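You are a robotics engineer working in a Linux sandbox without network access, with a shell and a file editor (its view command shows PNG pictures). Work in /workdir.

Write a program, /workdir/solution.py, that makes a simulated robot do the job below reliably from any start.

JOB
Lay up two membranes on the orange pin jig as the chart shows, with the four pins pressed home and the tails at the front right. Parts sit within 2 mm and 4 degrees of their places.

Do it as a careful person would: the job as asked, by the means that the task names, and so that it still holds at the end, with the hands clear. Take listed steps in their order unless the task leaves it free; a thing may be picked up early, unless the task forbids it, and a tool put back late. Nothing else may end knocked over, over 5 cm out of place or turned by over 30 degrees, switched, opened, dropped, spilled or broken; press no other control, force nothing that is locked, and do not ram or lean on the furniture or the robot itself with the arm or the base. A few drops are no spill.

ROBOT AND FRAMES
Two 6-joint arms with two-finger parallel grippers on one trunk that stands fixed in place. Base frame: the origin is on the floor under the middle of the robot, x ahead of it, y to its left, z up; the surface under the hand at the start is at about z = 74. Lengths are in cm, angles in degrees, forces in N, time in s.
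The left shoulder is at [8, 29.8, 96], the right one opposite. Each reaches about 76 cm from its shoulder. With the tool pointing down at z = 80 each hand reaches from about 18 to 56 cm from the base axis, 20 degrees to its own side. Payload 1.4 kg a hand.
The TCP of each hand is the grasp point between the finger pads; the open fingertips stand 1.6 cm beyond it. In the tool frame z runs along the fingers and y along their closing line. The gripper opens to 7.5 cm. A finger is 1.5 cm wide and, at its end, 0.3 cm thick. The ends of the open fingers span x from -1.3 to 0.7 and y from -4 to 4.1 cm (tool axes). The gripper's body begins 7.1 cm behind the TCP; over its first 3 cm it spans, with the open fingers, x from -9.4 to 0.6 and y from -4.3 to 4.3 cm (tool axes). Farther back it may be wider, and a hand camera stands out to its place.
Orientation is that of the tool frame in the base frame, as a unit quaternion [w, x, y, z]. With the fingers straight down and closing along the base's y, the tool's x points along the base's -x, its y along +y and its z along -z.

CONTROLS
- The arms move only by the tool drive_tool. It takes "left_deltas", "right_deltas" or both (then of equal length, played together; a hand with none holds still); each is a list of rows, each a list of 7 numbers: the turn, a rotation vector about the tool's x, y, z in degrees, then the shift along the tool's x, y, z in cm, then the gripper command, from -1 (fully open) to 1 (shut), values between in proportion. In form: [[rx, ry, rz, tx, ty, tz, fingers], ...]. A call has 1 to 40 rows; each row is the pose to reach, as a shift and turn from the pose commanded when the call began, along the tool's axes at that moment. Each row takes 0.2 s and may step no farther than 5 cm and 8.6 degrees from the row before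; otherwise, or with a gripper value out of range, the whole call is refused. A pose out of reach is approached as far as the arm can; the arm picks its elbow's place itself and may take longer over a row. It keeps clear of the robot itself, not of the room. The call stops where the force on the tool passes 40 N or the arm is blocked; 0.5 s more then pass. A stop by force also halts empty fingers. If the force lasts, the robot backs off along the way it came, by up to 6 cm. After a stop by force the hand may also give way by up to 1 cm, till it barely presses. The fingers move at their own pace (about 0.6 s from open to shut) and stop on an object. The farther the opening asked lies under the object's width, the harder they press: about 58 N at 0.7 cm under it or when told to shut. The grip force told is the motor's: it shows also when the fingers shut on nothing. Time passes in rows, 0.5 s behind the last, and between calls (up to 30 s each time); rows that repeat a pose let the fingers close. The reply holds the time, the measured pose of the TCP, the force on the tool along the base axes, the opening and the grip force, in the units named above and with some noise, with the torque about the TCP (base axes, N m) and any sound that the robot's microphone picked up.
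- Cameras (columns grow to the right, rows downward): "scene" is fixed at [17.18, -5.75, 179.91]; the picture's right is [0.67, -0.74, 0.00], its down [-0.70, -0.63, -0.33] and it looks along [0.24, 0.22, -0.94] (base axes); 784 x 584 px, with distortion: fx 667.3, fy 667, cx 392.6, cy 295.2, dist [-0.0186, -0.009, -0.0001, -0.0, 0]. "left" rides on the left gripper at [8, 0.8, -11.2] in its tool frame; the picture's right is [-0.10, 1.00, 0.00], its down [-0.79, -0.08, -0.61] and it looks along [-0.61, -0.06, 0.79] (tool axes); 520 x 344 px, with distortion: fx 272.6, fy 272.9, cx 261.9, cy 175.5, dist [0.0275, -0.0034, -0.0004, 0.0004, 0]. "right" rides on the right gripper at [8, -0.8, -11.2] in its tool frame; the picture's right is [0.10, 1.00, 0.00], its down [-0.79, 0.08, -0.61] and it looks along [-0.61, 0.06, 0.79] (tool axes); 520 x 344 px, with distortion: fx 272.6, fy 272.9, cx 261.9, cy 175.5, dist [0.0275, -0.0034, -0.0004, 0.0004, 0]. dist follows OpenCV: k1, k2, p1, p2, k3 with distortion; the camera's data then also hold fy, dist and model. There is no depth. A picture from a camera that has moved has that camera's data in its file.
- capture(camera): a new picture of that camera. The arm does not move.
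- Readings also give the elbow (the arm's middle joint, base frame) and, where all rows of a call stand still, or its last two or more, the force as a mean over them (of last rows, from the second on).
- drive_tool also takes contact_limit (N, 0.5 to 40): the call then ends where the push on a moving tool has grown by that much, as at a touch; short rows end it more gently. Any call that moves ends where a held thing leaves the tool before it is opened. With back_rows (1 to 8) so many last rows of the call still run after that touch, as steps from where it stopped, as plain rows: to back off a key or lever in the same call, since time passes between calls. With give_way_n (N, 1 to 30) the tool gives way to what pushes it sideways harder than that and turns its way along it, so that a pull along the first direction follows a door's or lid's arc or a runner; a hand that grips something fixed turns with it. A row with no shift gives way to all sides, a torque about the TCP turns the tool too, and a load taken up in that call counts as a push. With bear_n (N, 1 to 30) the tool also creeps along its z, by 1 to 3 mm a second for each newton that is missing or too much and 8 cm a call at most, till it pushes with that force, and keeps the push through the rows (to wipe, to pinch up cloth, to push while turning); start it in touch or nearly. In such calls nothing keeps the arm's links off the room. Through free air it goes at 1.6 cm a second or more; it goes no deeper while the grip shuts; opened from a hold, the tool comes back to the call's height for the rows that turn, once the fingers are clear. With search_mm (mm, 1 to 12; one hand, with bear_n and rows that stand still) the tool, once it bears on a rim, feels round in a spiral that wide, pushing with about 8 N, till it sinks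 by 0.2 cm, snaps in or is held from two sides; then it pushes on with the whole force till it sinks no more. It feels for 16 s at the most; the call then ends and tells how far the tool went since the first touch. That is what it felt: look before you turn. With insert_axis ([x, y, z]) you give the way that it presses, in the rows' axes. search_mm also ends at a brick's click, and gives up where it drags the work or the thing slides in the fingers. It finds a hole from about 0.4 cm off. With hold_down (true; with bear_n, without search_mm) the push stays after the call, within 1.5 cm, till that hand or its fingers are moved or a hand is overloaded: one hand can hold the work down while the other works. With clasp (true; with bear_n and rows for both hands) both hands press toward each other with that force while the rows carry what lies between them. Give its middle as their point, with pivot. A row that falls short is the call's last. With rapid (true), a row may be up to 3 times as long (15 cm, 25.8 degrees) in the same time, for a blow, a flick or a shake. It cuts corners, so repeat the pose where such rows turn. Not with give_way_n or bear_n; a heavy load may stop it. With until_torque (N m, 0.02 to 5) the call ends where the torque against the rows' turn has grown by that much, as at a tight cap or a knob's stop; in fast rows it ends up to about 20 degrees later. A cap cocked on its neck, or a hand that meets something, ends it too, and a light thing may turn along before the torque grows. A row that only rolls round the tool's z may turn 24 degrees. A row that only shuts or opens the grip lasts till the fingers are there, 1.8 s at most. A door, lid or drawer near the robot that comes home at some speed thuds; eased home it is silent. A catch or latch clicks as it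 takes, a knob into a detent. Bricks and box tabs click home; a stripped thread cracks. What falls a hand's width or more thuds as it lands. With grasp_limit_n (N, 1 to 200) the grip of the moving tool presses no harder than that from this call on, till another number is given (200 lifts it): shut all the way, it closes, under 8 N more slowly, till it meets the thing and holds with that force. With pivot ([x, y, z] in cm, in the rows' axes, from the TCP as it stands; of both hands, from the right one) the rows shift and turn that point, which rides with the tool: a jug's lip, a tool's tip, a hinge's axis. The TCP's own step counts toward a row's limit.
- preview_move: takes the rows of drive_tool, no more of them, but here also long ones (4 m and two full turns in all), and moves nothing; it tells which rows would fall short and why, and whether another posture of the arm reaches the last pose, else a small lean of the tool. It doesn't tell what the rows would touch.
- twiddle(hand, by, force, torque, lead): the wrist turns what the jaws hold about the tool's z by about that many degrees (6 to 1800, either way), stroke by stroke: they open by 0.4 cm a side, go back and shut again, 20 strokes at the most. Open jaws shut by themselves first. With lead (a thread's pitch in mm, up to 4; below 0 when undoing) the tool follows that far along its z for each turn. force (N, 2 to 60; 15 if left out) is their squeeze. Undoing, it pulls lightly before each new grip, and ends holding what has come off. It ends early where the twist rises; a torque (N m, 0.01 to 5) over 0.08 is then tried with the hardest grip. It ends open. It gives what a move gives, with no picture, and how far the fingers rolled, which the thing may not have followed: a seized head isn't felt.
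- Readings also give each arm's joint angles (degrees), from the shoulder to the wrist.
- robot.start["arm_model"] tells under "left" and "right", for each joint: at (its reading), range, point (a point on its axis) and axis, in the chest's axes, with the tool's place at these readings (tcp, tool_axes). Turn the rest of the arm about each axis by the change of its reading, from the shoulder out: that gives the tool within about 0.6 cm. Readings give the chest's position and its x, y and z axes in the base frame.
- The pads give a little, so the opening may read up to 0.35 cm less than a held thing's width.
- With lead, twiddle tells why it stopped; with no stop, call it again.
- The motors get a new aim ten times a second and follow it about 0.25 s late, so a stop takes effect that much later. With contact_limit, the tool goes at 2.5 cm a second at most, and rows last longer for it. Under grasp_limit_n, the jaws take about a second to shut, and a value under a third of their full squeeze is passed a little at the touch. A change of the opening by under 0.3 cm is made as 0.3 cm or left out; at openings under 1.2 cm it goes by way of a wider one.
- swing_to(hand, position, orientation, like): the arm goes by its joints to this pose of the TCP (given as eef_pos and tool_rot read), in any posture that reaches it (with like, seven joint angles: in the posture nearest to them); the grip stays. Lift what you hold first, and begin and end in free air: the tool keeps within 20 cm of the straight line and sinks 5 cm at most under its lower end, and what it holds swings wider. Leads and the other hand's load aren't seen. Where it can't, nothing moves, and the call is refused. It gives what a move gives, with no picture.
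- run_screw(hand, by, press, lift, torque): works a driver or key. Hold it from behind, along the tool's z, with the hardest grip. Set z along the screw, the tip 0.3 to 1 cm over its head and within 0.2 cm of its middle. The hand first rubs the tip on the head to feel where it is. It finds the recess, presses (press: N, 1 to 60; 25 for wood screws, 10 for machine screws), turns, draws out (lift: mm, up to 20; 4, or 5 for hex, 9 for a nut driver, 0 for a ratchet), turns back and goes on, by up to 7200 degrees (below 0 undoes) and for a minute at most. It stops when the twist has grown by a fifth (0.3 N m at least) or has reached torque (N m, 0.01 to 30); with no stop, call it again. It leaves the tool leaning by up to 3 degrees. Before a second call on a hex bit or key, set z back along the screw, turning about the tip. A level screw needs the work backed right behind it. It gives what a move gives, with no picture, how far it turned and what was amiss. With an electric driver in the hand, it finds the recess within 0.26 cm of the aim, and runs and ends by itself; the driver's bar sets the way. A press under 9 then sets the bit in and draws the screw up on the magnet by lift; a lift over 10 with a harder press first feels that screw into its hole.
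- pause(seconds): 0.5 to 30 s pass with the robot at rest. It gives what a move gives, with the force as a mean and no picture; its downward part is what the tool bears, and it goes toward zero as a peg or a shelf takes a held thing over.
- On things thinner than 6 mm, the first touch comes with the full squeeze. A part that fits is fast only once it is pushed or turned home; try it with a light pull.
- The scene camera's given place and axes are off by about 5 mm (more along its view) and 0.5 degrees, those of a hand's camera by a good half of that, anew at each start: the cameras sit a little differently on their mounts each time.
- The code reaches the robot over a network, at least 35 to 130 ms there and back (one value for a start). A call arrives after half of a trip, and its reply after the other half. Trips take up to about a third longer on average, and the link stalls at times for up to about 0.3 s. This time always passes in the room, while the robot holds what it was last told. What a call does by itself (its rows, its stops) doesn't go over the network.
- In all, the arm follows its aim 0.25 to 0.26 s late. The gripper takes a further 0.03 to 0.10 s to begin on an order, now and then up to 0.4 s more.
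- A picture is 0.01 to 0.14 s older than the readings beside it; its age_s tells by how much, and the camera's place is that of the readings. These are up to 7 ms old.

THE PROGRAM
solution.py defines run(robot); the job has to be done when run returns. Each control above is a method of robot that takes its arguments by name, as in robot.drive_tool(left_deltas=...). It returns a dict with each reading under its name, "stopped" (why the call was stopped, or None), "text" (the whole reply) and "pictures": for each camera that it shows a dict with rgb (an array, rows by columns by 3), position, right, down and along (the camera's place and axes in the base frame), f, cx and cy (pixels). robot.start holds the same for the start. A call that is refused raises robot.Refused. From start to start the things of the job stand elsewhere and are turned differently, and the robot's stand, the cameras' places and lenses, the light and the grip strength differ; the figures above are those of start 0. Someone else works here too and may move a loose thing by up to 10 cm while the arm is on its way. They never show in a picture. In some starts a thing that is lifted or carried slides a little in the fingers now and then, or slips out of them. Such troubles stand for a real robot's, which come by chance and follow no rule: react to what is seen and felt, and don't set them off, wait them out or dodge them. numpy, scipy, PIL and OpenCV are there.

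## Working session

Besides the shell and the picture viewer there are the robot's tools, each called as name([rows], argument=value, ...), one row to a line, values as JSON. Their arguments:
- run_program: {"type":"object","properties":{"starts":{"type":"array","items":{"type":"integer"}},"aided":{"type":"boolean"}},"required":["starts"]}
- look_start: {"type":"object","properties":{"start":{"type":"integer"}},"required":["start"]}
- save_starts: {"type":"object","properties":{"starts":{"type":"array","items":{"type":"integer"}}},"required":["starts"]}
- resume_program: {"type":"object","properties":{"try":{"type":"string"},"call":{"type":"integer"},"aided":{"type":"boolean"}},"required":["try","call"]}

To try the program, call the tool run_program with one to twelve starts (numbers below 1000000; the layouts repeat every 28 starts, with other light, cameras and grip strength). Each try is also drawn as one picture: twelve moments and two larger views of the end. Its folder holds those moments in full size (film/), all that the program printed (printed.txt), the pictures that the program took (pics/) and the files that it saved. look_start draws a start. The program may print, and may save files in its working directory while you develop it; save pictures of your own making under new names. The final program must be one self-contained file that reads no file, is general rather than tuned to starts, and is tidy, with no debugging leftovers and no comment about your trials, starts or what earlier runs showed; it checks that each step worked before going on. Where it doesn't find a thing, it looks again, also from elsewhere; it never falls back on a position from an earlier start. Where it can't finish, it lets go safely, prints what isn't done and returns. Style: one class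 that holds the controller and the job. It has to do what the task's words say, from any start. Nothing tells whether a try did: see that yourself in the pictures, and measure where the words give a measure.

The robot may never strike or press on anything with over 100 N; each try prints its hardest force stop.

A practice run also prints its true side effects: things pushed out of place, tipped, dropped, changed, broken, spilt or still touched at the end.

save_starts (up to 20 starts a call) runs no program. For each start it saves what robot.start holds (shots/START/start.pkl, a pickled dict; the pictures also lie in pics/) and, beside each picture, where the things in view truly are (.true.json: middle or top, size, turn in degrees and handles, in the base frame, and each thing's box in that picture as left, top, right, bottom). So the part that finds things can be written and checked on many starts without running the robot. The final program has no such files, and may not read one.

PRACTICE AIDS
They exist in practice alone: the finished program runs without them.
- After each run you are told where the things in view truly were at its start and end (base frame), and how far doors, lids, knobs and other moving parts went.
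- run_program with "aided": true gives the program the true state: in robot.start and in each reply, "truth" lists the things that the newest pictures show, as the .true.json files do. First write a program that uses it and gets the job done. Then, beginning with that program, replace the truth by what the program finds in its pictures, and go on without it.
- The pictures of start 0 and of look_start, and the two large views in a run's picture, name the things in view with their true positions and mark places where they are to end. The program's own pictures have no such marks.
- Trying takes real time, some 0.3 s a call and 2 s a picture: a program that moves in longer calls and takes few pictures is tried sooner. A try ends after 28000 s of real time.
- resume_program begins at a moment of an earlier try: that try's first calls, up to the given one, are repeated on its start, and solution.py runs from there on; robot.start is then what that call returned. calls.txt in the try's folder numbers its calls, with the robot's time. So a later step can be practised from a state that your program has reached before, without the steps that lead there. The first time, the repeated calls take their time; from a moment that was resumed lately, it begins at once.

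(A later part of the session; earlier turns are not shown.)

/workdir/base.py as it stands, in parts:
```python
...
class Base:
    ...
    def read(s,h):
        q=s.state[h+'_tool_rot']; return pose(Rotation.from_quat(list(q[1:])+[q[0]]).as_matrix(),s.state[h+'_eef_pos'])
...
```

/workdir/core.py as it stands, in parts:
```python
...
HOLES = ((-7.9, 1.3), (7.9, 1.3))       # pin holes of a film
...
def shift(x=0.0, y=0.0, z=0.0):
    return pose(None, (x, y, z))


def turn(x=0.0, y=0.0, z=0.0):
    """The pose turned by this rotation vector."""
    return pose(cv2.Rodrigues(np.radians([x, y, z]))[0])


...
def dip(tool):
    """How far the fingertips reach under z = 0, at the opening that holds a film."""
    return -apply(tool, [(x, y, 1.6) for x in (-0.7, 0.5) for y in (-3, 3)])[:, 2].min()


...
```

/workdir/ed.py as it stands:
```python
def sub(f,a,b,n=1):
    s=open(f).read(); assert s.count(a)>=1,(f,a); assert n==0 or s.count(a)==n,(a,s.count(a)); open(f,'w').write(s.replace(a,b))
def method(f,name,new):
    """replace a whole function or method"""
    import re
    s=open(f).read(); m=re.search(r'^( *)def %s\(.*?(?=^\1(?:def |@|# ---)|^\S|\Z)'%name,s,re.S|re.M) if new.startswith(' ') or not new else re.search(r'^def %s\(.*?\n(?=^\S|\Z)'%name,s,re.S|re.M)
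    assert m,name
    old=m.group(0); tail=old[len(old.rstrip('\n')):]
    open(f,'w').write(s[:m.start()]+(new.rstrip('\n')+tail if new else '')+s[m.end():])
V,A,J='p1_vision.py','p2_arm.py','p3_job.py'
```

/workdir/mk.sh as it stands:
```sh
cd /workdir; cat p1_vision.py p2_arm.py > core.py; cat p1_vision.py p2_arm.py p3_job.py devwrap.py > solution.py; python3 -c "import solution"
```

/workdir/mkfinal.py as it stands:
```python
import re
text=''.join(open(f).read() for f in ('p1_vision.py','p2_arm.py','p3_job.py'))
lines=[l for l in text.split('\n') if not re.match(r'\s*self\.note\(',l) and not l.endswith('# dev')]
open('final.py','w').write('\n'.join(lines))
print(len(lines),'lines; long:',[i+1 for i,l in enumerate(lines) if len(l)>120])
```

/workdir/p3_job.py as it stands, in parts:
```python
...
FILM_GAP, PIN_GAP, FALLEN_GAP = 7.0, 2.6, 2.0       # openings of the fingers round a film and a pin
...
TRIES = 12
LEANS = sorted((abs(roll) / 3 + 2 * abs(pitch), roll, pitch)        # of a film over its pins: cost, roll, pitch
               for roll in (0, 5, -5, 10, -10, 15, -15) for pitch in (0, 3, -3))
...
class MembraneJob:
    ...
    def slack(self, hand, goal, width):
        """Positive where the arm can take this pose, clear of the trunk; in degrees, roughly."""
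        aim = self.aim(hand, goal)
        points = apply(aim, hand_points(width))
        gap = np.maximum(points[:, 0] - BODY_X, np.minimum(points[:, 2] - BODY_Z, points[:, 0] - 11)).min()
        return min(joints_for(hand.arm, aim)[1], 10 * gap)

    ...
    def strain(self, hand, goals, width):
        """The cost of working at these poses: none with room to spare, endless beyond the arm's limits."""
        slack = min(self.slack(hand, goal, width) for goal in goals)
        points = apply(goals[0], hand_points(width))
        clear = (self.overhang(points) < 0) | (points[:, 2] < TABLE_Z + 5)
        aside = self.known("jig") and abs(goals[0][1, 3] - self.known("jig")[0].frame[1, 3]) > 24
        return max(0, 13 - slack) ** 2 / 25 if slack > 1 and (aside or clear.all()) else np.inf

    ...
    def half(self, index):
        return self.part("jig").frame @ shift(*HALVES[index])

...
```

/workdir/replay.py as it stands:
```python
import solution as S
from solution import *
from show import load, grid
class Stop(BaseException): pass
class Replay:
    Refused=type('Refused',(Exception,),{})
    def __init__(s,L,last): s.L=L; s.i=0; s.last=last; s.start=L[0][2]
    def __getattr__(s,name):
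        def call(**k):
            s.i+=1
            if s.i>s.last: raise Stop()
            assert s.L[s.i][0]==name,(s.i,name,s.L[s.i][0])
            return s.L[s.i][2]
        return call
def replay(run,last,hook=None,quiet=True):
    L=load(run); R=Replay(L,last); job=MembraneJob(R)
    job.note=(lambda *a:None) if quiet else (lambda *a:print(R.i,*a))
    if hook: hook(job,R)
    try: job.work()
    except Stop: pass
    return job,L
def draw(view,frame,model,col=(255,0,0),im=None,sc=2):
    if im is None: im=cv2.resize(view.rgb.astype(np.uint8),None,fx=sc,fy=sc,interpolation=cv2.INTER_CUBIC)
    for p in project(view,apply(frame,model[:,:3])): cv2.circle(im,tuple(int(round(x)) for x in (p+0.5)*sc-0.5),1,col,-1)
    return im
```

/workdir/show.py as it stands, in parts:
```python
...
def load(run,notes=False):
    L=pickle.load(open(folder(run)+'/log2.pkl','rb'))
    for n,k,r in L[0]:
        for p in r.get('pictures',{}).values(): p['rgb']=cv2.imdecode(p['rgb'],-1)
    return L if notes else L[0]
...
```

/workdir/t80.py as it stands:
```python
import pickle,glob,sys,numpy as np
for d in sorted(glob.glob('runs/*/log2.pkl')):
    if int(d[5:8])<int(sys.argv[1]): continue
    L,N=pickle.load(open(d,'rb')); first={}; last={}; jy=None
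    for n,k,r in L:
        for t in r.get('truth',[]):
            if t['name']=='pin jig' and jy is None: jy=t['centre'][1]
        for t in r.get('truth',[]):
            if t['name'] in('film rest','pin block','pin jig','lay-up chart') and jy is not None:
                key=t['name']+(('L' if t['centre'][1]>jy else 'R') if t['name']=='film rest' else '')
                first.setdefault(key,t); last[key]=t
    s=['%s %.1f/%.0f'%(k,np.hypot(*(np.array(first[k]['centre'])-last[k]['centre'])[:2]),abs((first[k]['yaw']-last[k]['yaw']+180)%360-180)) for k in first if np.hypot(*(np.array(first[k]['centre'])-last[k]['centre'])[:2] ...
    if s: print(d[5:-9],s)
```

View /workdir/pics/a.png

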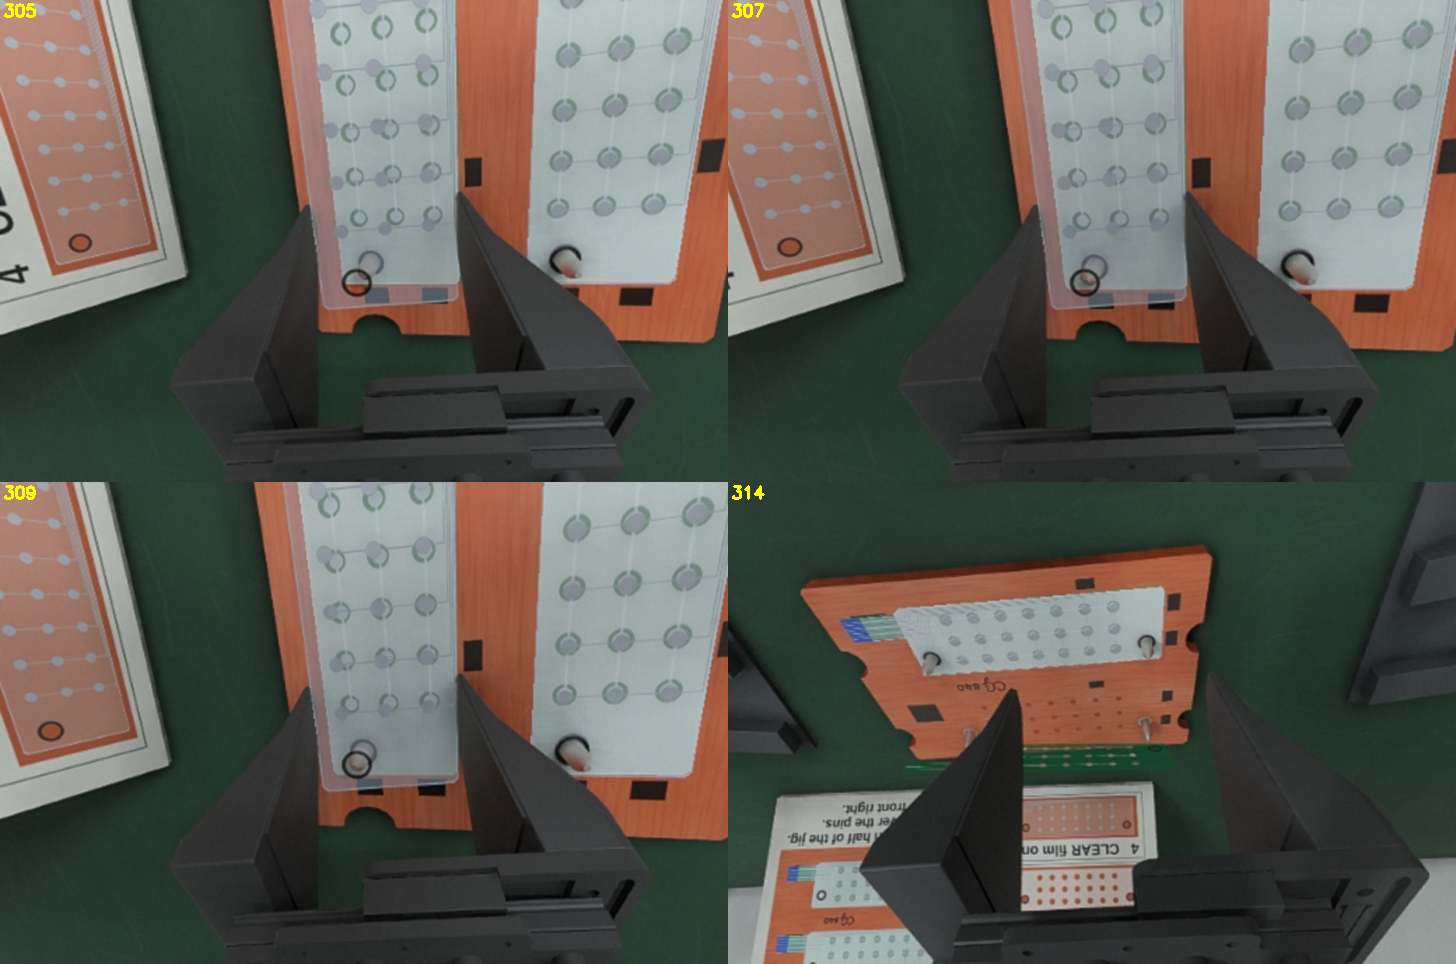

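```bash
cd /workdir && cat > t105.py <<'E'
import glob,re,pickle,numpy as np
R=[]
for d in sorted(glob.glob('runs/*/log2.pkl')):
    if int(d[5:8])<61: continue
    txt=open(d.replace('log2.pkl','out.txt')).read()
    L,N=pickle.load(open(d,'rb'))
    if 'truth' not in L[0][2]: continue
    H={int(i):np.array(list(map(float,v.split()))) for i,v in re.findall(r'^(\d+) holes \[(.*?)\]',txt,re.M)}
    for i,h in H.items():
        if i+1<len(L) and L[i+1][0]=='drive_tool':
            k=L[i+1][1]; rows=k.get('left_deltas') or k.get('right_deltas')
            if abs(rows[-1][6]+0.76)<0.01:
                F=[t for t in L[i][2]['truth'] if 'film' in t['name'] and 'rest' not in t['name'] and 75.5<t['centre'][2]]
                J=[t for t in L[i][2]['truth'] if t['name']=='pin jig']
                if not J or not F: continue
                f=min(F,key=lambda t:np.hypot(*(np.array(t['centre'])-J[0]['centre'])[:2]))
                R.append((d[5:-9],i,f['name'][:5],f['centre'][2],f['tilt'],h[2],h[5]))
pickle.dump(R,open('t105.pkl','wb'))
a=np.array([r[3:] for r in R]); print(len(a))
top=a[:,0]+2.8*np.sin(np.radians(a[:,1]))-75.2
for n,v in (('centre',a[:,0]-75.2),('tilt',a[:,1]),('top edge',top),('holes',a[:,2:].max(1))): print(n,np.percentile(v,[5,25,50,75,90,95,99]).round(2))
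print([ (r,t) for r,t in zip(R,top) if r[0]=='076_start1121'])
E
python3 t105.py; grep -B3 -A2 thud runs/052_start24/out.txt runs/053_start22/out.txt | cut -c1-170; sed -n 69,105p p2_arm.py
```

```text
522
centre [1.  1.1 1.3 1.4 1.6 1.6 1.8]
tilt [0. 0. 0. 1. 1. 5. 6.]
top edge [1.   1.15 1.3  1.45 1.6  1.75 1.98]
holes [1.06 1.23 1.36 1.51 1.64 1.72 1.85]
[(('076_start1121', 154, 'green', 76.7, 0, np.float64(1.51), np.float64(1.49)), np.float64(1.5)), (('076_start1121', 196, 'green', 76.8, 5, np.float64(1.71), np.float64(1.71)), np.float64(1.8440360796934385)), (('076_start1121', 220, 'white', 76.5, 0, np.float64(1.28), np.float64(1.35)), np.float64(1.2999999999999972)), (('076_start1121', 247, 'white', 76.8, 0, np.float64(1.58), np.float64(1.62)), np.float64(1.5999999999999943)), (('076_start1121', 274, 'clear', 76.5, 0, np.float64(1.36), np.float64(1.38)), np.float64(1.2999999999999972)), (('076_start1121', 309, 'clear', 76.7, 11, np.float64(1.66), np.float64(1.77)), np.float64(2.0342651870543307))]
runs/052_start24/out.txt-222 load white fit 1.00 [1. 1. 1. 0.] [ 0.1   0.07 -0.11] [-0.31 -0.14  1.72]
runs/052_start24/out.txt-226 load white fit 0.98 [0.98 0.98 1.   0.  ] [ 0.02 -0.05 -0.75] [ 0.36  9.45 -0.7 ]
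runs/052_start24/out.txt-226 measure failed left jig (np.float64(0.36363636363636365), np.int64(32))
runs/052_start24/out.txt:   # 228 drive_tool ['heard: thud']
runs/052_start24/out.txt-229 load white not seen
runs/052_start24/out.txt-229 measure left jig fit 1.00 n 263 [1. 0. 1. 1.] tilt 0.4 d [ 0.    0.   -0.37] moved [8.11 3.62 0.  ] 28.3 at [49.68 -0.46 75.2 ] -58
--
runs/053_start22/out.txt-411 load green fit 0.90 [0.87 0.95 0.78 0.  ] [ 0.17  0.09 -0.11] [-0.06  0.1   0.19]
runs/053_start22/out.txt-415 load green fit 0.77 [0.74 0.8  0.72 0.  ] [ 0.02 -0.01 -0.83] [-0.05  9.88 -0.11]
runs/053_start22/out.txt-415 measure failed by tilt left jig 0.7421383647798742 10.486604995747424
runs/053_start22/out.txt:   # 417 drive_tool ['heard: thud']
runs/053_start22/out.txt-418 load green not seen
runs/053_start22/out.txt-418 measure left jig fit 0.97 n 325 [0.96 1.   0.9  0.99] tilt 1.5 d [ 0.    0.   -0.42] moved [6.69 2.63 0.  ] 2.6 at [49.88  0.17 75.2 ] -80
def grip_pose(x, z, heading, pitch=0.0, roll=0.0):
    """A tool pose whose fingertips stand at (x, 0, z) of a part.

    The camera looks along `heading`; a positive `pitch` points the fingers that way too, and
    `roll` leans the tool about the part's x."""
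    return shift(x, 0, z) @ turn(x=roll) @ turn(z=heading) @ turn(y=-pitch) @ DOWN @ shift(z=-1.6)


def dip(tool):
    """How far the fingertips reach under z = 0, at the opening that holds a film."""
    return -apply(tool, [(x, y, 1.6) for x in (-0.7, 0.5) for y in (-3, 3)])[:, 2].min()


def digging(tool, way):
    """How far the fingers point along the level direction `way`; pushed so, they tend to dig into the table."""
    return max(0.0, tool[:2, 2] @ way / norm(way))


def finger_points(width):
    """Points all over the lower ends of both fingers."""
    sections = ((1.6, 0.72, 0.25), (0.8, 1.3, 0.4), (-0.6, 2.3, 0.7))       # z, how far back, how thick
    return np.array([(x, side * (width / 2 + y), z) for z, back, thick in sections
                     for x in (0.5, -back / 3, -back) for y in (0, thick) for side in (-1, 1)])


def body_points():
    """Points along the edges that come lowest when a hand with a narrow opening leans far over."""
    edges = ((-4, 1.8, -1), (-6, 2.2, -2.4), (-8, 3, -3.9), (-9.4, 4.3, -4.9), (8, 2.5, -9), (10.4, 2.5, -10.5))
    return np.array([(x, y, z) for x, half, z in edges for y in np.linspace(-half, half, 5)])


def hand_points(width):
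    """The outermost points of a hand: fingertips, finger slides and camera."""
    half = width / 2
    return np.array([(x, side * y, z) for side in (-1, 1) for x, y, z in (
        (0, half + 0.3, 1.6), (0.5, half + 2.7, -6.3), (-9.4, max(half + 2.7, 4.3), -7.1), (10.4, 2.5, -10.5))])
```

```bash
cd /workdir && sed -n '/def way_nearer/,/def slide_film/p' p3_job.py && cat > t106.py <<'E'
from replay import *
job,L=replay('76_1121',295)
hand=job.hands[0]; grip=inv(hand.load.frame); place=job.half(1)
for cost,roll,pitch in LEANS:
    lean = shift(y=HOLES[0][1]) @ turn(roll, pitch) @ shift(y=-HOLES[0][1])
    print(roll,pitch,'%.1f dip %.2f'%(cost,dip(lean@grip)),'slack',[round(job.slack(hand,place @ shift(z=h) @ lean @ grip,FILM_GAP),1) for h in (1,3)],'%.1f'%job.strain(hand,[place @ shift(z=h) @ lean @ grip for h in (1,3)],FILM_GAP))
E
python3 t106.py; python3 -c "
import pickle
R=pickle.load(open('t105.pkl','rb'))
print([(r[0],r[2],r[4],round(float(max(r[5:])),2)) for r in R if r[4]>=4])"
```

```text
    def way_nearer(self, part, shoulder, length):
        """The pose nearest to a shoulder that a part can slide to over this length; None if none gains much."""
        goals = [shift(*(length * turn(z=angle)[:2, 0])) @ part.frame for angle in range(0, 360, 15)]
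        return min((goal for goal in goals if length > 1.5 and self.has_room(part, goal)
                    and distance(goal, shoulder) < distance(part.frame, shoulder) - length / 3),
                   key=lambda goal: distance(goal, shoulder), default=None)

    def ease(self, plan):
        """Slide a film that is hard to bring, its rest or the jig to a better place; False if nothing helps."""
        film, rest = plan.film, self.rest_near(plan.film)
        if film.loose and film.moved < 5:
            hard = film.moved < 3 and (plan.cost > 9 or film.misses > 1)
            if self.lift_out(film, rest) if rest and self.is_sunk(film, rest) else hard and self.slide_film(plan):
                return True
        shoulder = self.nearer_hand(film.frame).shoulder
        goal = self.way_nearer(rest, shoulder, NUDGE - rest.moved) if rest and self.films_on(rest) else None
        if plan.cost > 5 and distance(film.frame, shoulder) > 50 and goal is not None:
            self.note("ease", "rest", (goal - rest.frame)[:2, 3], plan.cost)
            guide = min(self.films_on(rest), key=lambda mate: distance(mate.frame, rest.frame))
            spots = [shift(inv(guide.frame)[0] @ rest.frame[:, 3], side * y, -1.3)
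                     for side in (-1, 1) for y in (3.9, 4.5, 5.1)]
            start, way = rest.frame, (goal - rest.frame)[:2, 3]
            way *= 1 + rest.lag / norm(way)         # the fingertips trail the hand, whose wrist is soft
            if self.stroke(guide, spots, way, REST_PUSH):
                gain = distance(start, rest.frame)
                rest.moved += max(0.5, gain)
                rest.lag = np.clip(norm(way) - gain - 0.4, 0.7, 2.3) if gain > 0.3 else rest.lag
                return True
        return plan.cost > 10 and self.nudge_jig(shoulder)

    def nudge_jig(self, shoulder):
        """Bring the jig a little nearer to a shoulder; False if that can't be done, or has been."""
        jig = self.part("jig")
        goal = self.way_nearer(jig, shoulder, NUDGE - jig.moved)
        if goal is not None:
            self.note("ease", "jig", (goal - jig.frame)[:2, 3])
            jig.moved = NUDGE
            self.push_jig(goal)
        return goal is not None

    def slide_film(self, plan):
0 0 0.0 dip 0.77 slack [np.float64(-2.5), np.float64(-3.0)] inf
-5 0 1.7 dip 0.92 slack [np.float64(-9.2), np.float64(-9.6)] inf
5 0 1.7 dip 1.05 slack [np.float64(4.1), np.float64(3.7)] 3.5
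-10 0 3.3 dip 1.05 slack [np.float64(-15.8), np.float64(-16.2)] inf
10 0 3.3 dip 1.41 slack [np.float64(9.9), np.float64(9.9)] 0.4
-15 0 5.0 dip 1.18 slack [np.float64(-22.4), np.float64(-22.8)] inf
15 0 5.0 dip 1.77 slack [np.float64(9.8), np.float64(9.8)] 0.4
0 -3 6.0 dip 1.07 slack [np.float64(-1.3), np.float64(-1.7)] inf
0 3 6.0 dip 0.47 slack [np.float64(-3.8), np.float64(-4.4)] inf
-5 -3 7.7 dip 1.21 slack [np.float64(-7.9), np.float64(-8.3)] inf
-5 3 7.7 dip 0.62 slack [np.float64(-10.5), np.float64(-11.1)] inf
5 -3 7.7 dip 1.35 slack [np.float64(5.2), np.float64(4.9)] 2.6
5 3 7.7 dip 0.75 slack [np.float64(2.9), np.float64(2.3)] 4.5
-10 -3 9.3 dip 1.35 slack [np.float64(-14.5), np.float64(-14.8)] inf
-10 3 9.3 dip 0.75 slack [np.float64(-17.3), np.float64(-17.8)] inf
10 -3 9.3 dip 1.71 slack [np.float64(10.2), np.float64(10.2)] 0.3
10 3 9.3 dip 1.12 slack [np.float64(9.5), np.float64(9.0)] 0.6
-15 -3 11.0 dip 1.48 slack [np.float64(-21.1), np.float64(-21.4)] inf
-15 3 11.0 dip 0.89 slack [np.float64(-23.9), np.float64(-24.3)] inf
15 -3 11.0 dip 2.06 slack [np.float64(10.0), np.float64(10.0)] 0.4
15 3 11.0 dip 1.47 slack [np.float64(9.6), np.float64(9.6)] 0.5
[('061_start153', 'white', 5, 1.73), ('061_start160', 'clear', 4, 1.64), ('061_start161', 'clear', 6, 1.92), ('061_start162', 'white', 5, 1.61), ('062_start171', 'green', 5, 1.74), ('062_start173', 'clear', 9, 1.92), ('062_start174', 'white', 5, 1.43), ('062_start175', 'clear', 6, 1.68), ('063_start181', 'white', 5, 1.37), ('063_start185', 'clear', 5, 1.3), ('068_start1000', 'clear', 5, 1.57), ('068_start1029', 'green', 5, 1.88), ('068_start1029', 'green', 5, 1.7), ('068_start1029', 'clear', 6, 1.85), ('068_start1049', 'white', 5, 1.52), ('068_start1065', 'green', 5, 1.26), ('068_start1065', 'clear', 4, 1.57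), ('073_start188', 'green', 5, 1.59), ('073_start188', 'clear', 6, 1.79), ('073_start189', 'clear', 5, 1.45), ('073_start191', 'green', 4, 1.83), ('073_start197', 'white', 4, 1.54), ('073_start197', 'clear', 9, 1.78), ('074_start1093', 'green', 4, 1.46), ('074_start1093', 'white', 6, 1.39), ('074_start1102', 'clear', 5, 1.28), ('075_start1093', 'green', 10, 1.35), ('075_start1093', 'white', 5, 1.7), ('075_start1093', 'clear', 5, 1.57), ('075_start1105', 'white', 5, 1.56), ('075_start1112', 'clear', 4, 1.38), ('075_start1113', 'green', 5, 1.68), ('075_start1113', 'clear', 5, 1.63), ('076_start1121', 'green', 5, 1.71), ('076_start1121', 'clear', 11, 1.77)]
```

```bash
cd /workdir && python3 - <<'E'
from ed import *
sub(J,'''LEANS = sorted((abs(roll) / 3 + 2 * abs(pitch), roll, pitch)        # of a film over its pins: cost, roll, pitch''','''LEANS = sorted((roll ** 2 / 15 + 2 * abs(pitch), roll, pitch)       # of a film over its pins: cost, roll, pitch''')
E
sh mk.sh; python3 mkfinal.py
```

```text
1900 lines; long: []
```

run_program(starts=[1149,1126,1127,1128,1129,1130,1131,1132,1133,1134,1135,1141], aided=true)

```text
start 1149: the program ran to its end; ended at 400 s after 292 calls; force stops 0; side effects: none; picture: runs/077_start1149/film.png
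truly, at the start (base frame, cm): pin jig middle [53.5, -1.0, 74.6], turned -90.0 degrees; clear keypad film middle [38.1, 28.1, 76.0], turned -82.0 degrees; green keypad film middle [47.0, 29.4, 76.0], turned -82.0 degrees; white spacer film middle [55.7, 32.5, 76.0], turned -82.0 degrees; white spacer film middle [41.7, -27.5, 76.0], turned -99.0 degrees; clear keypad film middle [50.3, -30.9, 76.0], turned -99.0 degrees; green keypad film middle [59.1, -32.4, 76.0], turned -99.0 degrees; register pin middle [37.2, 6.4, 75.7], turned -95.0 degrees; register pin middle [37.0, 3.0, 75.7], turned -95.0 degrees; register pin middle [36.7, -0.4, 75.7], turned -95.0 degrees; register pin middle [36.4, -3.8, 75.7], turned -95.0 degrees; pin block middle [36.8, 1.3, 74.6], turned -95.0 degrees; film rest middle [46.8, 31.3, 75.0], turned -82.0 degrees; film rest middle [50.6, -29.0, 75.0], turned -99.0 degrees
truly, at the end (base frame, cm): pin jig middle [54.5, -0.8, 74.6], turned -89.0 degrees; clear keypad film middle [58.7, -1.4, 75.4], turned -88.0 degrees; green keypad film middle [58.7, -1.4, 75.2], turned -89.0 degrees; white spacer film middle [58.7, 0.5, 75.3], turned -89.0 degrees; white spacer film middle [50.2, 0.4, 75.3], turned -89.0 degrees; clear keypad film middle [50.2, -1.5, 75.4], turned -89.0 degrees; green keypad film middle [50.3, -1.6, 75.2], turned -89.0 degrees; register pin middle [59.7, 8.5, 75.7], turned -109.0 degrees; register pin middle [51.4, 8.3, 75.7], turned -108.0 degrees; register pin middle [51.7, -7.5, 75.7], turned -70.0 degrees; register pin middle [60.1, -7.3, 75.7], turned -71.0 degrees; film rest middle [44.2, 31.0, 75.0], turned -82.0 degrees; film rest middle [48.0, -29.0, 75.0], turned -100.0 degrees

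start 1126: the program ran to its end; ended at 378 s after 294 calls; force stops 0; side effects: none; picture: runs/077_start1126/film.png
truly, at the start (base frame, cm): pin jig middle [43.5, 14.0, 74.6], turned -90.0 degrees; clear keypad film middle [33.2, 44.3, 76.0], turned -89.0 degrees; green keypad film middle [42.2, 44.5, 76.0], turned -89.0 degrees; white spacer film middle [51.1, 46.5, 76.0], turned -89.0 degrees; white spacer film middle [34.5, -20.9, 76.0], turned -64.0 degrees; clear keypad film middle [43.4, -18.7, 76.0], turned -64.0 degrees; green keypad film middle [51.5, -14.8, 76.0], turned -64.0 degrees; register pin middle [28.5, 17.7, 75.7], turned -98.0 degrees; register pin middle [28.0, 14.3, 75.7], turned -98.0 degrees; register pin middle [27.6, 10.9, 75.7], turned -98.0 degrees; register pin middle [27.1, 7.5, 75.7], turned -98.0 degrees; pin block middle [27.8, 12.6, 74.6], turned -98.0 degrees; film rest middle [42.6, -17.0, 75.0], turned -64.0 degrees; film rest middle [42.2, 46.4, 75.0], turned -89.0 degrees
truly, at the end (base frame, cm): pin jig middle [43.5, 14.0, 74.6], turned -90.0 degrees; clear keypad film middle [47.7, 13.2, 75.4], turned -90.0 degrees; green keypad film middle [47.7, 13.3, 75.2], turned -90.0 degrees; white spacer film middle [47.7, 15.1, 75.3], turned -90.0 degrees; white spacer film middle [39.4, 15.1, 75.3], turned -90.0 degrees; clear keypad film middle [39.4, 13.3, 75.4], turned -90.0 degrees; green keypad film middle [39.4, 13.3, 75.2], turned -90.0 degrees; register pin middle [49.0, 23.1, 75.7], turned -62.0 degrees; register pin middle [49.0, 7.3, 75.7], turned -75.0 degrees; register pin middle [40.6, 23.1, 75.7], turned -52.0 degrees; register pin middle [40.6, 7.3, 75.7], turned -69.0 degrees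; film rest middle [42.2, 46.4, 75.0], turned -89.0 degrees; pin block middle [27.8, 12.6, 74.6], turned -98.0 degrees; film rest middle [42.6, -17.0, 75.0], turned -64.0 degrees; digital scale middle [59.8, -70.0, 96.9], turned -90.0 degrees

start 1127: the program ran to its end; ended at 438 s after 337 calls; force stops 0; side effects: none; picture: runs/077_start1127/film.png
truly, at the start (base frame, cm): pin jig middle [48.5, 9.0, 74.6], turned -90.0 degrees; clear keypad film middle [34.5, 42.4, 76.0], turned -118.0 degrees; green keypad film middle [42.5, 38.1, 76.0], turned -118.0 degrees; white spacer film middle [51.3, 35.5, 76.0], turned -118.0 degrees; white spacer film middle [36.9, -19.0, 76.0], turned -92.0 degrees; clear keypad film middle [45.8, -21.3, 76.0], turned -92.0 degrees; green keypad film middle [54.8, -21.7, 76.0], turned -92.0 degrees; register pin middle [33.3, 16.1, 75.7], turned -102.0 degrees; register pin middle [32.6, 12.8, 75.7], turned -102.0 degrees; register pin middle [31.9, 9.5, 75.7], turned -102.0 degrees; register pin middle [31.2, 6.1, 75.7], turned -102.0 degrees; pin block middle [32.3, 11.1, 74.6], turned -102.0 degrees; film rest middle [45.9, -19.4, 75.0], turned -92.0 degrees; film rest middle [43.4, 39.8, 75.0], turned -118.0 degrees; lay-up chart middle [72.6, 11.0, 87.3], turned -82.0 degrees
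truly, at the end (base frame, cm): pin jig middle [48.6, 9.0, 74.6], turned -90.0 degrees; clear keypad film middle [52.8, 8.2, 75.4], turned -90.0 degrees; green keypad film middle [52.7, 8.3, 75.2], turned -90.0 degrees; white spacer film middle [52.9, 10.2, 75.3], turned -90.0 degrees; white spacer film middle [44.4, 10.2, 75.3], turned -90.0 degrees; clear keypad film middle [44.4, 8.3, 75.4], turned -90.0 degrees; green keypad film middle [44.4, 8.3, 75.2], turned -90.0 degrees; register pin middle [54.1, 18.1, 75.7], turned -101.0 degrees; register pin middle [54.1, 2.3, 75.7], turned -102.0 degrees; register pin middle [45.7, 18.1, 75.7], turned -113.0 degrees; register pin middle [45.7, 2.3, 75.7], turned -124.0 degrees; film rest middle [43.4, 39.8, 75.0], turned -118.0 degrees; door lever middle [8.9, 77.2, 102.1], turned to -0.0 degrees (shut 0.0, open 40.0); pin block middle [32.4, 11.4, 74.6], turned -102.0 degrees; film rest middle [45.9, -19.4, 75.0], turned -92.0 degrees
truly, parts that move: door lever turns from 0 (shut) to 40 (open) degrees: -0 at the start, -0 to -0 on the way, -0 at the end

start 1128: the program ran to its end; ended at 471 s after 356 calls; force stops 0; side effects: none; picture: runs/077_start1128/film.png
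truly, at the start (base frame, cm): pin jig middle [43.5, -1.0, 74.6], turned -90.0 degrees; clear keypad film middle [34.3, 27.7, 76.0], turned -101.0 degrees; green keypad film middle [43.1, 26.1, 76.0], turned -101.0 degrees; white spacer film middle [52.3, 26.3, 76.0], turned -101.0 degrees; white spacer film middle [28.7, -26.7, 76.0], turned -93.0 degrees; clear keypad film middle [37.6, -29.0, 76.0], turned -93.0 degrees; green keypad film middle [46.6, -29.5, 76.0], turned -93.0 degrees; register pin middle [30.8, 8.0, 75.7], turned -91.0 degrees; register pin middle [30.7, 4.6, 75.7], turned -91.0 degrees; register pin middle [30.7, 1.2, 75.7], turned -91.0 degrees; register pin middle [30.7, -2.2, 75.7], turned -91.0 degrees; film rest middle [37.7, -27.1, 75.0], turned -93.0 degrees; pin block middle [30.7, 2.9, 74.6], turned -91.0 degrees; film rest middle [43.5, 27.9, 75.0], turned -101.0 degrees; lay-up chart middle [69.9, -0.6, 87.3], turned -88.0 degrees
truly, at the end (base frame, cm): pin jig middle [42.6, -0.9, 74.6], turned -89.0 degrees; clear keypad film middle [46.8, -1.4, 75.4], turned -89.0 degrees; green keypad film middle [46.8, -1.5, 75.2], turned -89.0 degrees; white spacer film middle [46.8, 0.4, 75.3], turned -89.0 degrees; white spacer film middle [38.3, 0.2, 75.3], turned -89.0 degrees; clear keypad film middle [38.4, -1.6, 75.4], turned -89.0 degrees; green keypad film middle [38.4, -1.7, 75.2], turned -89.0 degrees; register pin middle [39.5, 8.2, 75.7], turned -96.0 degrees; register pin middle [47.8, 8.4, 75.7], turned -115.0 degrees; register pin middle [39.8, -7.6, 75.7], turned -95.0 degrees; register pin middle [48.2, -7.4, 75.7], turned -67.0 degrees; film rest middle [37.7, -27.1, 75.0], turned -93.0 degrees; film rest middle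 [43.5, 27.9, 75.0], turned -101.0 degrees

start 1129: the program ran to its end; ended at 366 s after 294 calls; force stops 0; side effects: none; picture: runs/077_start1129/film.png
truly, at the start (base frame, cm): pin jig middle [51.5, 10.2, 74.6], turned -80.0 degrees; clear keypad film middle [38.5, 37.1, 76.0], turned -86.0 degrees; green keypad film middle [47.5, 37.7, 76.0], turned -86.0 degrees; white spacer film middle [56.4, 40.2, 76.0], turned -86.0 degrees; white spacer film middle [39.1, -19.0, 76.0], turned -87.0 degrees; clear keypad film middle [48.1, -20.4, 76.0], turned -87.0 degrees; green keypad film middle [57.1, -19.9, 76.0], turned -87.0 degrees; register pin middle [35.5, 5.4, 75.7], turned -92.0 degrees; register pin middle [35.4, 2.0, 75.7], turned -92.0 degrees; register pin middle [35.3, -1.4, 75.7], turned -92.0 degrees; register pin middle [35.2, -4.8, 75.7], turned -92.0 degrees; pin block middle [35.4, 0.3, 74.6], turned -92.0 degrees; film rest middle [47.4, 39.6, 75.0], turned -86.0 degrees; film rest middle [48.0, -18.5, 75.0], turned -87.0 degrees
truly, at the end (base frame, cm): pin jig middle [51.5, 10.1, 74.6], turned -80.0 degrees; clear keypad film middle [55.8, 10.2, 75.4], turned -79.0 degrees; green keypad film middle [55.8, 10.2, 75.2], turned -79.0 degrees; white spacer film middle [47.2, 10.5, 75.3], turned -80.0 degrees; white spacer film middle [55.4, 12.1, 75.3], turned -79.0 degrees; clear keypad film middle [47.5, 8.7, 75.4], turned -79.0 degrees; green keypad film middle [47.5, 8.6, 75.2], turned -80.0 degrees; register pin middle [55.3, 20.1, 75.7], turned -91.0 degrees; register pin middle [47.0, 18.5, 75.7], turned -108.0 degrees; register pin middle [58.2, 4.5, 75.7], turned -115.0 degrees; register pin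 middle [49.9, 3.0, 75.7], turned -117.0 degrees; film rest middle [47.4, 39.6, 75.0], turned -86.0 degrees; film rest middle [46.2, -18.9, 75.0], turned -87.0 degrees

start 1130: the program ran to its end; ended at 380 s after 312 calls; force stops 0; side effects: none; picture: runs/077_start1130/film.png
truly, at the start (base frame, cm): pin jig middle [43.5, 14.0, 74.6], turned -90.0 degrees; clear keypad film middle [29.0, 45.5, 76.0], turned -103.0 degrees; green keypad film middle [37.8, 43.4, 76.0], turned -103.0 degrees; white spacer film middle [47.0, 43.2, 76.0], turned -103.0 degrees; white spacer film middle [37.0, -12.4, 76.0], turned -124.0 degrees; clear keypad film middle [43.4, -19.0, 76.0], turned -124.0 degrees; green keypad film middle [50.8, -24.1, 76.0], turned -124.0 degrees; register pin middle [30.0, 21.5, 75.7], turned -96.0 degrees; register pin middle [29.6, 18.1, 75.7], turned -96.0 degrees; register pin middle [29.2, 14.7, 75.7], turned -96.0 degrees; register pin middle [28.9, 11.4, 75.7], turned -96.0 degrees; pin block middle [29.4, 16.4, 74.6], turned -96.0 degrees; film rest middle [44.5, -17.5, 75.0], turned -124.0 degrees; film rest middle [38.2, 45.2, 75.0], turned -103.0 degrees; lay-up chart middle [68.7, 18.9, 87.3], turned -95.0 degrees
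truly, at the end (base frame, cm): pin jig middle [43.6, 14.0, 74.6], turned -90.0 degrees; clear keypad film middle [47.8, 13.3, 75.4], turned -90.0 degrees; green keypad film middle [47.8, 13.3, 75.2], turned -90.0 degrees; white spacer film middle [47.8, 15.2, 75.3], turned -90.0 degrees; white spacer film middle [39.4, 15.2, 75.3], turned -90.0 degrees; clear keypad film middle [39.4, 13.2, 75.4], turned -90.0 degrees; green keypad film middle [39.3, 13.2, 75.2], turned -90.0 degrees; register pin middle [49.1, 23.1, 75.7], turned -74.0 degrees; register pin middle [49.1, 7.3, 75.7], turned -80.0 degrees; register pin middle [40.7, 23.1, 75.7], turned -60.0 degrees; register pin middle [40.7, 7.3, 75.7], turned -76.0 degrees; film rest middle [38.2, 45.2, 75.0], turned -103.0 degrees; pin block middle [29.3, 16.3, 74.6], turned -96.0 degrees; digital scale tare button middle [51.2, -75.5, 97.9], slid to -0.0 (shut 0.0, open 0.2); digital scale middle [59.8, -70.0, 96.9], turned -90.0 degrees; film rest middle [44.5, -17.5, 75.0], turned -124.0 degrees
truly, parts that move: digital scale tare button slides from 0 (shut) to 2 (open) mm: -0 at the start, -0 to -0 on the way, -0 at the end

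start 1131: the program ran to its end; ended at 361 s after 280 calls; force stops 0; side effects: none; picture: runs/077_start1131/film.png
truly, at the start (base frame, cm): pin jig middle [43.5, 14.0, 74.6], turned -90.0 degrees; clear keypad film middle [28.2, 40.8, 76.0], turned -81.0 degrees; green keypad film middle [37.1, 42.3, 76.0], turned -81.0 degrees; white spacer film middle [45.7, 45.6, 76.0], turned -81.0 degrees; white spacer film middle [32.5, -10.6, 76.0], turned -116.0 degrees; clear keypad film middle [39.8, -16.3, 76.0], turned -116.0 degrees; green keypad film middle [47.9, -20.2, 76.0], turned -116.0 degrees; register pin middle [26.6, 23.0, 75.7], turned -90.0 degrees; register pin middle [26.6, 19.6, 75.7], turned -90.0 degrees; register pin middle [26.6, 16.2, 75.7], turned -90.0 degrees; register pin middle [26.6, 12.8, 75.7], turned -90.0 degrees; pin block middle [26.6, 17.9, 74.6], turned -90.0 degrees; film rest middle [36.8, 44.2, 75.0], turned -81.0 degrees; film rest middle [40.6, -14.6, 75.0], turned -116.0 degrees; lay-up chart middle [71.2, 22.9, 87.3], turned -92.0 degrees; digital scale middle [59.8, -70.0, 96.9], turned -90.0 degrees
truly, at the end (base frame, cm): pin jig middle [43.5, 14.0, 74.6], turned -90.0 degrees; clear keypad film middle [47.7, 13.3, 75.4], turned -90.0 degrees; green keypad film middle [47.7, 13.3, 75.2], turned -90.0 degrees; white spacer film middle [39.2, 15.2, 75.3], turned -90.0 degrees; white spacer film middle [47.7, 15.2, 75.3], turned -90.0 degrees; clear keypad film middle [39.3, 13.3, 75.4], turned -90.0 degrees; green keypad film middle [39.3, 13.3, 75.2], turned -90.0 degrees; register pin middle [40.6, 23.1, 75.7], turned -102.0 degrees; register pin middle [40.6, 7.3, 75.7], turned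 -113.0 degrees; register pin middle [49.0, 23.1, 75.7], turned -32.0 degrees; register pin middle [49.0, 7.3, 75.7], turned -48.0 degrees; film rest middle [36.8, 44.2, 75.0], turned -81.0 degrees; pin block middle [26.6, 17.9, 74.6], turned -90.0 degrees; film rest middle [40.6, -14.6, 75.0], turned -116.0 degrees; digital scale middle [59.8, -70.0, 96.9], turned -90.0 degrees; door lever middle [3.9, 82.2, 102.1], turned to -0.0 degrees (shut 0.0, open 40.0)
truly, parts that move: door lever turns from 0 (shut) to 40 (open) degrees: -0 at the start, -0 to -0 on the way, -0 at the end

start 1132: the program ran to its end; ended at 330 s after 274 calls; force stops 0; side effects: none; picture: runs/077_start1132/film.png
truly, at the start (base frame, cm): pin jig middle [48.5, 4.0, 74.6], turned -90.0 degrees; clear keypad film middle [32.8, 30.9, 76.0], turned -91.0 degrees; green keypad film middle [41.8, 30.8, 76.0], turned -91.0 degrees; white spacer film middle [50.8, 32.6, 76.0], turned -91.0 degrees; white spacer film middle [34.7, -25.1, 76.0], turned -100.0 degrees; clear keypad film middle [43.3, -28.5, 76.0], turned -100.0 degrees; green keypad film middle [52.1, -30.1, 76.0], turned -100.0 degrees; register pin middle [31.5, 7.1, 75.7], turned -94.0 degrees; register pin middle [31.3, 3.7, 75.7], turned -94.0 degrees; register pin middle [31.1, 0.3, 75.7], turned -94.0 degrees; register pin middle [30.9, -3.1, 75.7], turned -94.0 degrees; pin block middle [31.2, 2.0, 74.6], turned -94.0 degrees; film rest middle [43.6, -26.7, 75.0], turned -100.0 degrees; film rest middle [41.8, 32.7, 75.0], turned -91.0 degrees; lay-up chart middle [71.3, 14.8, 87.3], turned -87.0 degrees
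truly, at the end (base frame, cm): pin jig middle [48.5, 4.0, 74.6], turned -90.0 degrees; clear keypad film middle [52.8, 3.3, 75.4], turned -90.0 degrees; green keypad film middle [52.7, 3.3, 75.2], turned -90.0 degrees; white spacer film middle [52.8, 5.2, 75.3], turned -90.0 degrees; white spacer film middle [44.3, 5.2, 75.3], turned -90.0 degrees; clear keypad film middle [44.3, 3.3, 75.4], turned -90.0 degrees; green keypad film middle [44.3, 3.3, 75.2], turned -90.0 degrees; register pin middle [54.0, 13.1, 75.7], turned -87.0 degrees; register pin middle [54.1, -2.7, 75.7], turned -79.0 degrees; register pin middle [45.6, 13.1, 75.7], turned -113.0 degrees; register pin middle [45.6, -2.7, 75.7], turned -63.0 degrees; film rest middle [41.8, 32.7, 75.0], turned -91.0 degrees; film rest middle [43.6, -26.7, 75.0], turned -100.0 degrees

start 1133: the program ran to its end; ended at 388 s after 296 calls; force stops 0; side effects: none; picture: runs/077_start1133/film.png
truly, at the start (base frame, cm): pin jig middle [48.5, 4.0, 74.6], turned -90.0 degrees; clear keypad film middle [39.0, 32.7, 76.0], turned -75.0 degrees; green keypad film middle [47.7, 35.0, 76.0], turned -75.0 degrees; white spacer film middle [55.9, 39.2, 76.0], turned -75.0 degrees; white spacer film middle [35.2, -30.6, 76.0], turned -71.0 degrees; clear keypad film middle [44.4, -29.5, 76.0], turned -71.0 degrees; green keypad film middle [52.9, -26.6, 76.0], turned -71.0 degrees; register pin middle [32.8, 11.4, 75.7], turned -82.0 degrees; register pin middle [33.3, 8.1, 75.7], turned -82.0 degrees; register pin middle [33.8, 4.7, 75.7], turned -82.0 degrees; register pin middle [34.2, 1.4, 75.7], turned -82.0 degrees; pin block middle [33.5, 6.4, 74.6], turned -82.0 degrees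; film rest middle [43.7, -27.7, 75.0], turned -71.0 degrees; film rest middle [47.2, 36.9, 75.0], turned -75.0 degrees
truly, at the end (base frame, cm): pin jig middle [48.6, 3.9, 74.6], turned -90.0 degrees; clear keypad film middle [52.9, 3.2, 75.4], turned -90.0 degrees; green keypad film middle [52.9, 3.2, 75.2], turned -90.0 degrees; white spacer film middle [52.8, 5.1, 75.3], turned -90.0 degrees; white spacer film middle [44.5, 5.1, 75.3], turned -90.0 degrees; clear keypad film middle [44.4, 3.2, 75.4], turned -90.0 degrees; green keypad film middle [44.4, 3.2, 75.2], turned -90.0 degrees; register pin middle [45.7, 13.0, 75.7], turned -115.0 degrees; register pin middle [54.2, 13.0, 75.7], turned -105.0 degrees; register pin middle [54.2, -2.8, 75.7], turned -115.0 degrees; register pin middle [45.7, -2.8, 75.7], turned -67.0 degrees; door lever middle [8.9, 72.2, 102.1], turned to -0.0 degrees (shut 0.0, open 40.0); film rest middle [47.2, 36.9, 75.0], turned -75.0 degrees; film rest middle [43.7, -27.7, 75.0], turned -71.0 degrees
truly, parts that move: door lever turns from 0 (shut) to 40 (open) degrees: -0 at the start, -0 to -0 on the way, -0 at the end

start 1134: the program ran to its end; ended at 359 s after 284 calls; force stops 0; side effects: none; picture: runs/077_start1134/film.png
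truly, at the start (base frame, cm): pin jig middle [43.5, 19.0, 74.6], turned -90.0 degrees; clear keypad film middle [35.3, 51.2, 76.0], turned -123.0 degrees; green keypad film middle [42.9, 46.3, 76.0], turned -123.0 degrees; white spacer film middle [51.5, 43.0, 76.0], turned -123.0 degrees; white spacer film middle [35.7, -6.4, 76.0], turned -102.0 degrees; clear keypad film middle [44.1, -10.1, 76.0], turned -102.0 degrees; green keypad film middle [52.9, -11.9, 76.0], turned -102.0 degrees; register pin middle [30.8, 29.1, 75.7], turned -98.0 degrees; register pin middle [30.3, 25.8, 75.7], turned -98.0 degrees; register pin middle [29.8, 22.4, 75.7], turned -98.0 degrees; register pin middle [29.3, 19.0, 75.7], turned -98.0 degrees; pin block middle [30.0, 24.1, 74.6], turned -98.0 degrees; film rest middle [44.5, -8.2, 75.0], turned -102.0 degrees; film rest middle [43.9, 47.9, 75.0], turned -123.0 degrees; lay-up chart middle [71.6, 22.1, 87.3], turned -89.0 degrees
truly, at the end (base frame, cm): pin jig middle [43.5, 19.0, 74.6], turned -90.0 degrees; clear keypad film middle [47.7, 18.3, 75.4], turned -90.0 degrees; green keypad film middle [47.7, 18.3, 75.2], turned -90.0 degrees; white spacer film middle [39.3, 20.2, 75.3], turned -90.0 degrees; white spacer film middle [47.8, 20.2, 75.3], turned -90.0 degrees; clear keypad film middle [39.3, 18.3, 75.4], turned -90.0 degrees; green keypad film middle [39.3, 18.2, 75.2], turned -90.0 degrees; register pin middle [49.0, 12.3, 75.7], turned -121.0 degrees; register pin middle [49.0, 28.1, 75.7], turned -93.0 degrees; register pin middle [40.6, 28.1, 75.7], turned -71.0 degrees; register pin middle [40.6, 12.3, 75.7], turned -79.0 degrees; film rest middle [43.9, 47.9, 75.0], turned -123.0 degrees; pin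 block middle [29.9, 24.1, 74.6], turned -99.0 degrees; digital scale middle [59.8, -65.0, 96.9], turned -90.0 degrees

start 1135: the program ran to its end; ended at 409 s after 308 calls; force stops 0; side effects: none; picture: runs/077_start1135/film.png
truly, at the start (base frame, cm): pin jig middle [48.5, 4.0, 74.6], turned -90.0 degrees; clear keypad film middle [44.9, 32.7, 76.0], turned -85.0 degrees; green keypad film middle [53.9, 33.5, 76.0], turned -85.0 degrees; white spacer film middle [62.7, 36.1, 76.0], turned -85.0 degrees; white spacer film middle [39.5, -27.3, 76.0], turned -71.0 degrees; clear keypad film middle [48.7, -26.3, 76.0], turned -71.0 degrees; green keypad film middle [57.2, -23.4, 76.0], turned -71.0 degrees; register pin middle [33.3, 0.5, 75.7], turned -101.0 degrees; register pin middle [32.7, -2.8, 75.7], turned -101.0 degrees; register pin middle [32.0, -6.2, 75.7], turned -101.0 degrees; register pin middle [31.4, -9.5, 75.7], turned -101.0 degrees; pin block middle [32.4, -4.5, 74.6], turned -101.0 degrees; film rest middle [48.1, -24.5, 75.0], turned -71.0 degrees; film rest middle [53.7, 35.4, 75.0], turned -85.0 degrees
truly, at the end (base frame, cm): pin jig middle [48.6, 3.9, 74.6], turned -90.0 degrees; clear keypad film middle [52.9, 3.1, 75.4], turned -90.0 degrees; green keypad film middle [52.8, 3.1, 75.2], turned -90.0 degrees; white spacer film middle [52.9, 5.0, 75.3], turned -90.0 degrees; white spacer film middle [44.4, 5.1, 75.3], turned -90.0 degrees; clear keypad film middle [44.4, 3.2, 75.4], turned -90.0 degrees; green keypad film middle [44.4, 3.2, 75.2], turned -90.0 degrees; register pin middle [54.1, 13.0, 75.7], turned -104.0 degrees; register pin middle [54.2, -2.8, 75.7], turned -101.0 degrees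; register pin middle [45.7, 13.0, 75.7], turned -116.0 degrees; register pin middle [45.7, -2.8, 75.7], turned -61.0 degrees; film rest middle [49.7, 35.1, 75.0], turned -85.0 degrees; film rest middle [48.1, -24.5, 75.0], turned -71.0 degrees

start 1141: the program ran to its end; ended at 628 s after 468 calls; force stops 0; side effects: none; picture: runs/077_start1141/film.png
truly, at the start (base frame, cm): pin jig middle [53.5, 19.0, 74.6], turned -90.0 degrees; clear keypad film middle [44.0, 47.8, 76.0], turned -73.0 degrees; green keypad film middle [52.6, 50.4, 76.0], turned -73.0 degrees; white spacer film middle [60.7, 54.8, 76.0], turned -73.0 degrees; white spacer film middle [48.7, -11.5, 76.0], turned -94.0 degrees; clear keypad film middle [57.5, -14.1, 76.0], turned -94.0 degrees; green keypad film middle [66.5, -14.8, 76.0], turned -94.0 degrees; register pin middle [38.1, 15.4, 75.7], turned -86.0 degrees; register pin middle [38.3, 12.0, 75.7], turned -86.0 degrees; register pin middle [38.5, 8.6, 75.7], turned -86.0 degrees; register pin middle [38.8, 5.2, 75.7], turned -86.0 degrees; pin block middle [38.4, 10.3, 74.6], turned -86.0 degrees
truly, at the end (base frame, cm): pin jig middle [50.7, 16.2, 74.6], turned -86.0 degrees; clear keypad film middle [54.9, 15.8, 75.4], turned -86.0 degrees; green keypad film middle [55.0, 15.8, 75.2], turned -86.0 degrees; white spacer film middle [46.4, 17.2, 75.3], turned -86.0 degrees; white spacer film middle [54.8, 17.7, 75.3], turned -86.0 degrees; clear keypad film middle [46.6, 15.3, 75.4], turned -86.0 degrees; green keypad film middle [46.6, 15.3, 75.2], turned -86.0 degrees; register pin middle [55.5, 25.7, 75.7], turned -90.0 degrees; register pin middle [56.6, 9.9, 75.7], turned -100.0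 degrees; register pin middle [47.2, 25.1, 75.7], turned -80.0 degrees; register pin middle [48.2, 9.4, 75.7], turned -98.0 degrees; film rest middle [48.4, 50.1, 75.0], turned -74.0 degrees; pin block middle [38.5, 10.7, 74.6], turned -87.0 degrees
```

```bash
cd /workdir; python3 chk.py 77; mkdir -p old15 && cp p1_vision.py p2_arm.py p3_job.py old15/; python3 t80.py 75 | tail -15
```

```text
077_start1126 292 cpu 66 pecks 4 plans 6 holes 24 
077_start1127 335 cpu 97 pecks 9 plans 6 holes 30 
077_start1128 354 cpu 94 pecks 4 plans 7 holes 28 241:slipped-clear 244:notlaid 246:notlaid 248:notlaid 250:slide 261:mf 264:slide 279:slide
077_start1129 292 cpu 56 pecks 6 plans 6 holes 25 139:ease-rest
077_start1130 310 cpu 70 pecks 8 plans 6 holes 24 
077_start1131 278 cpu 63 pecks 6 plans 6 holes 22 
077_start1132 272 cpu 42 pecks 7 plans 6 holes 20 
077_start1133 294 cpu 83 pecks 5 plans 6 holes 27 
077_start1134 282 cpu 67 pecks 4 plans 6 holes 27 
077_start1135 306 cpu 85 pecks 6 plans 6 holes 25 200:ease-rest 212:ease-rest
077_start1141 466 cpu 143 pecks 6 plans 8 holes 33 164:ease-rest 179:ease-jig 265:ease-rest 280:ease-rest 320:notlaid 322:notlaid 324:notlaid 326:slide 337:slide 350:slide 370:empty 377:notlaid 379:notlaid 381:notlaid
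077_start1149 290 cpu 73 pecks 4 plans 6 holes 22 117:ease-rest 205:ease-rest
075_start1107 ['film restL 4.3/0']
075_start1113 ['film restR 3.9/1']
076_start1120 ['pin jig 4.4/1']
076_start1123 ['pin jig 3.7/2']
077_start1128 ['pin block 1.9/1']
077_start1135 ['film restL 4.0/0']
077_start1141 ['pin jig 4.0/4', 'film restL 4.2/1']
```

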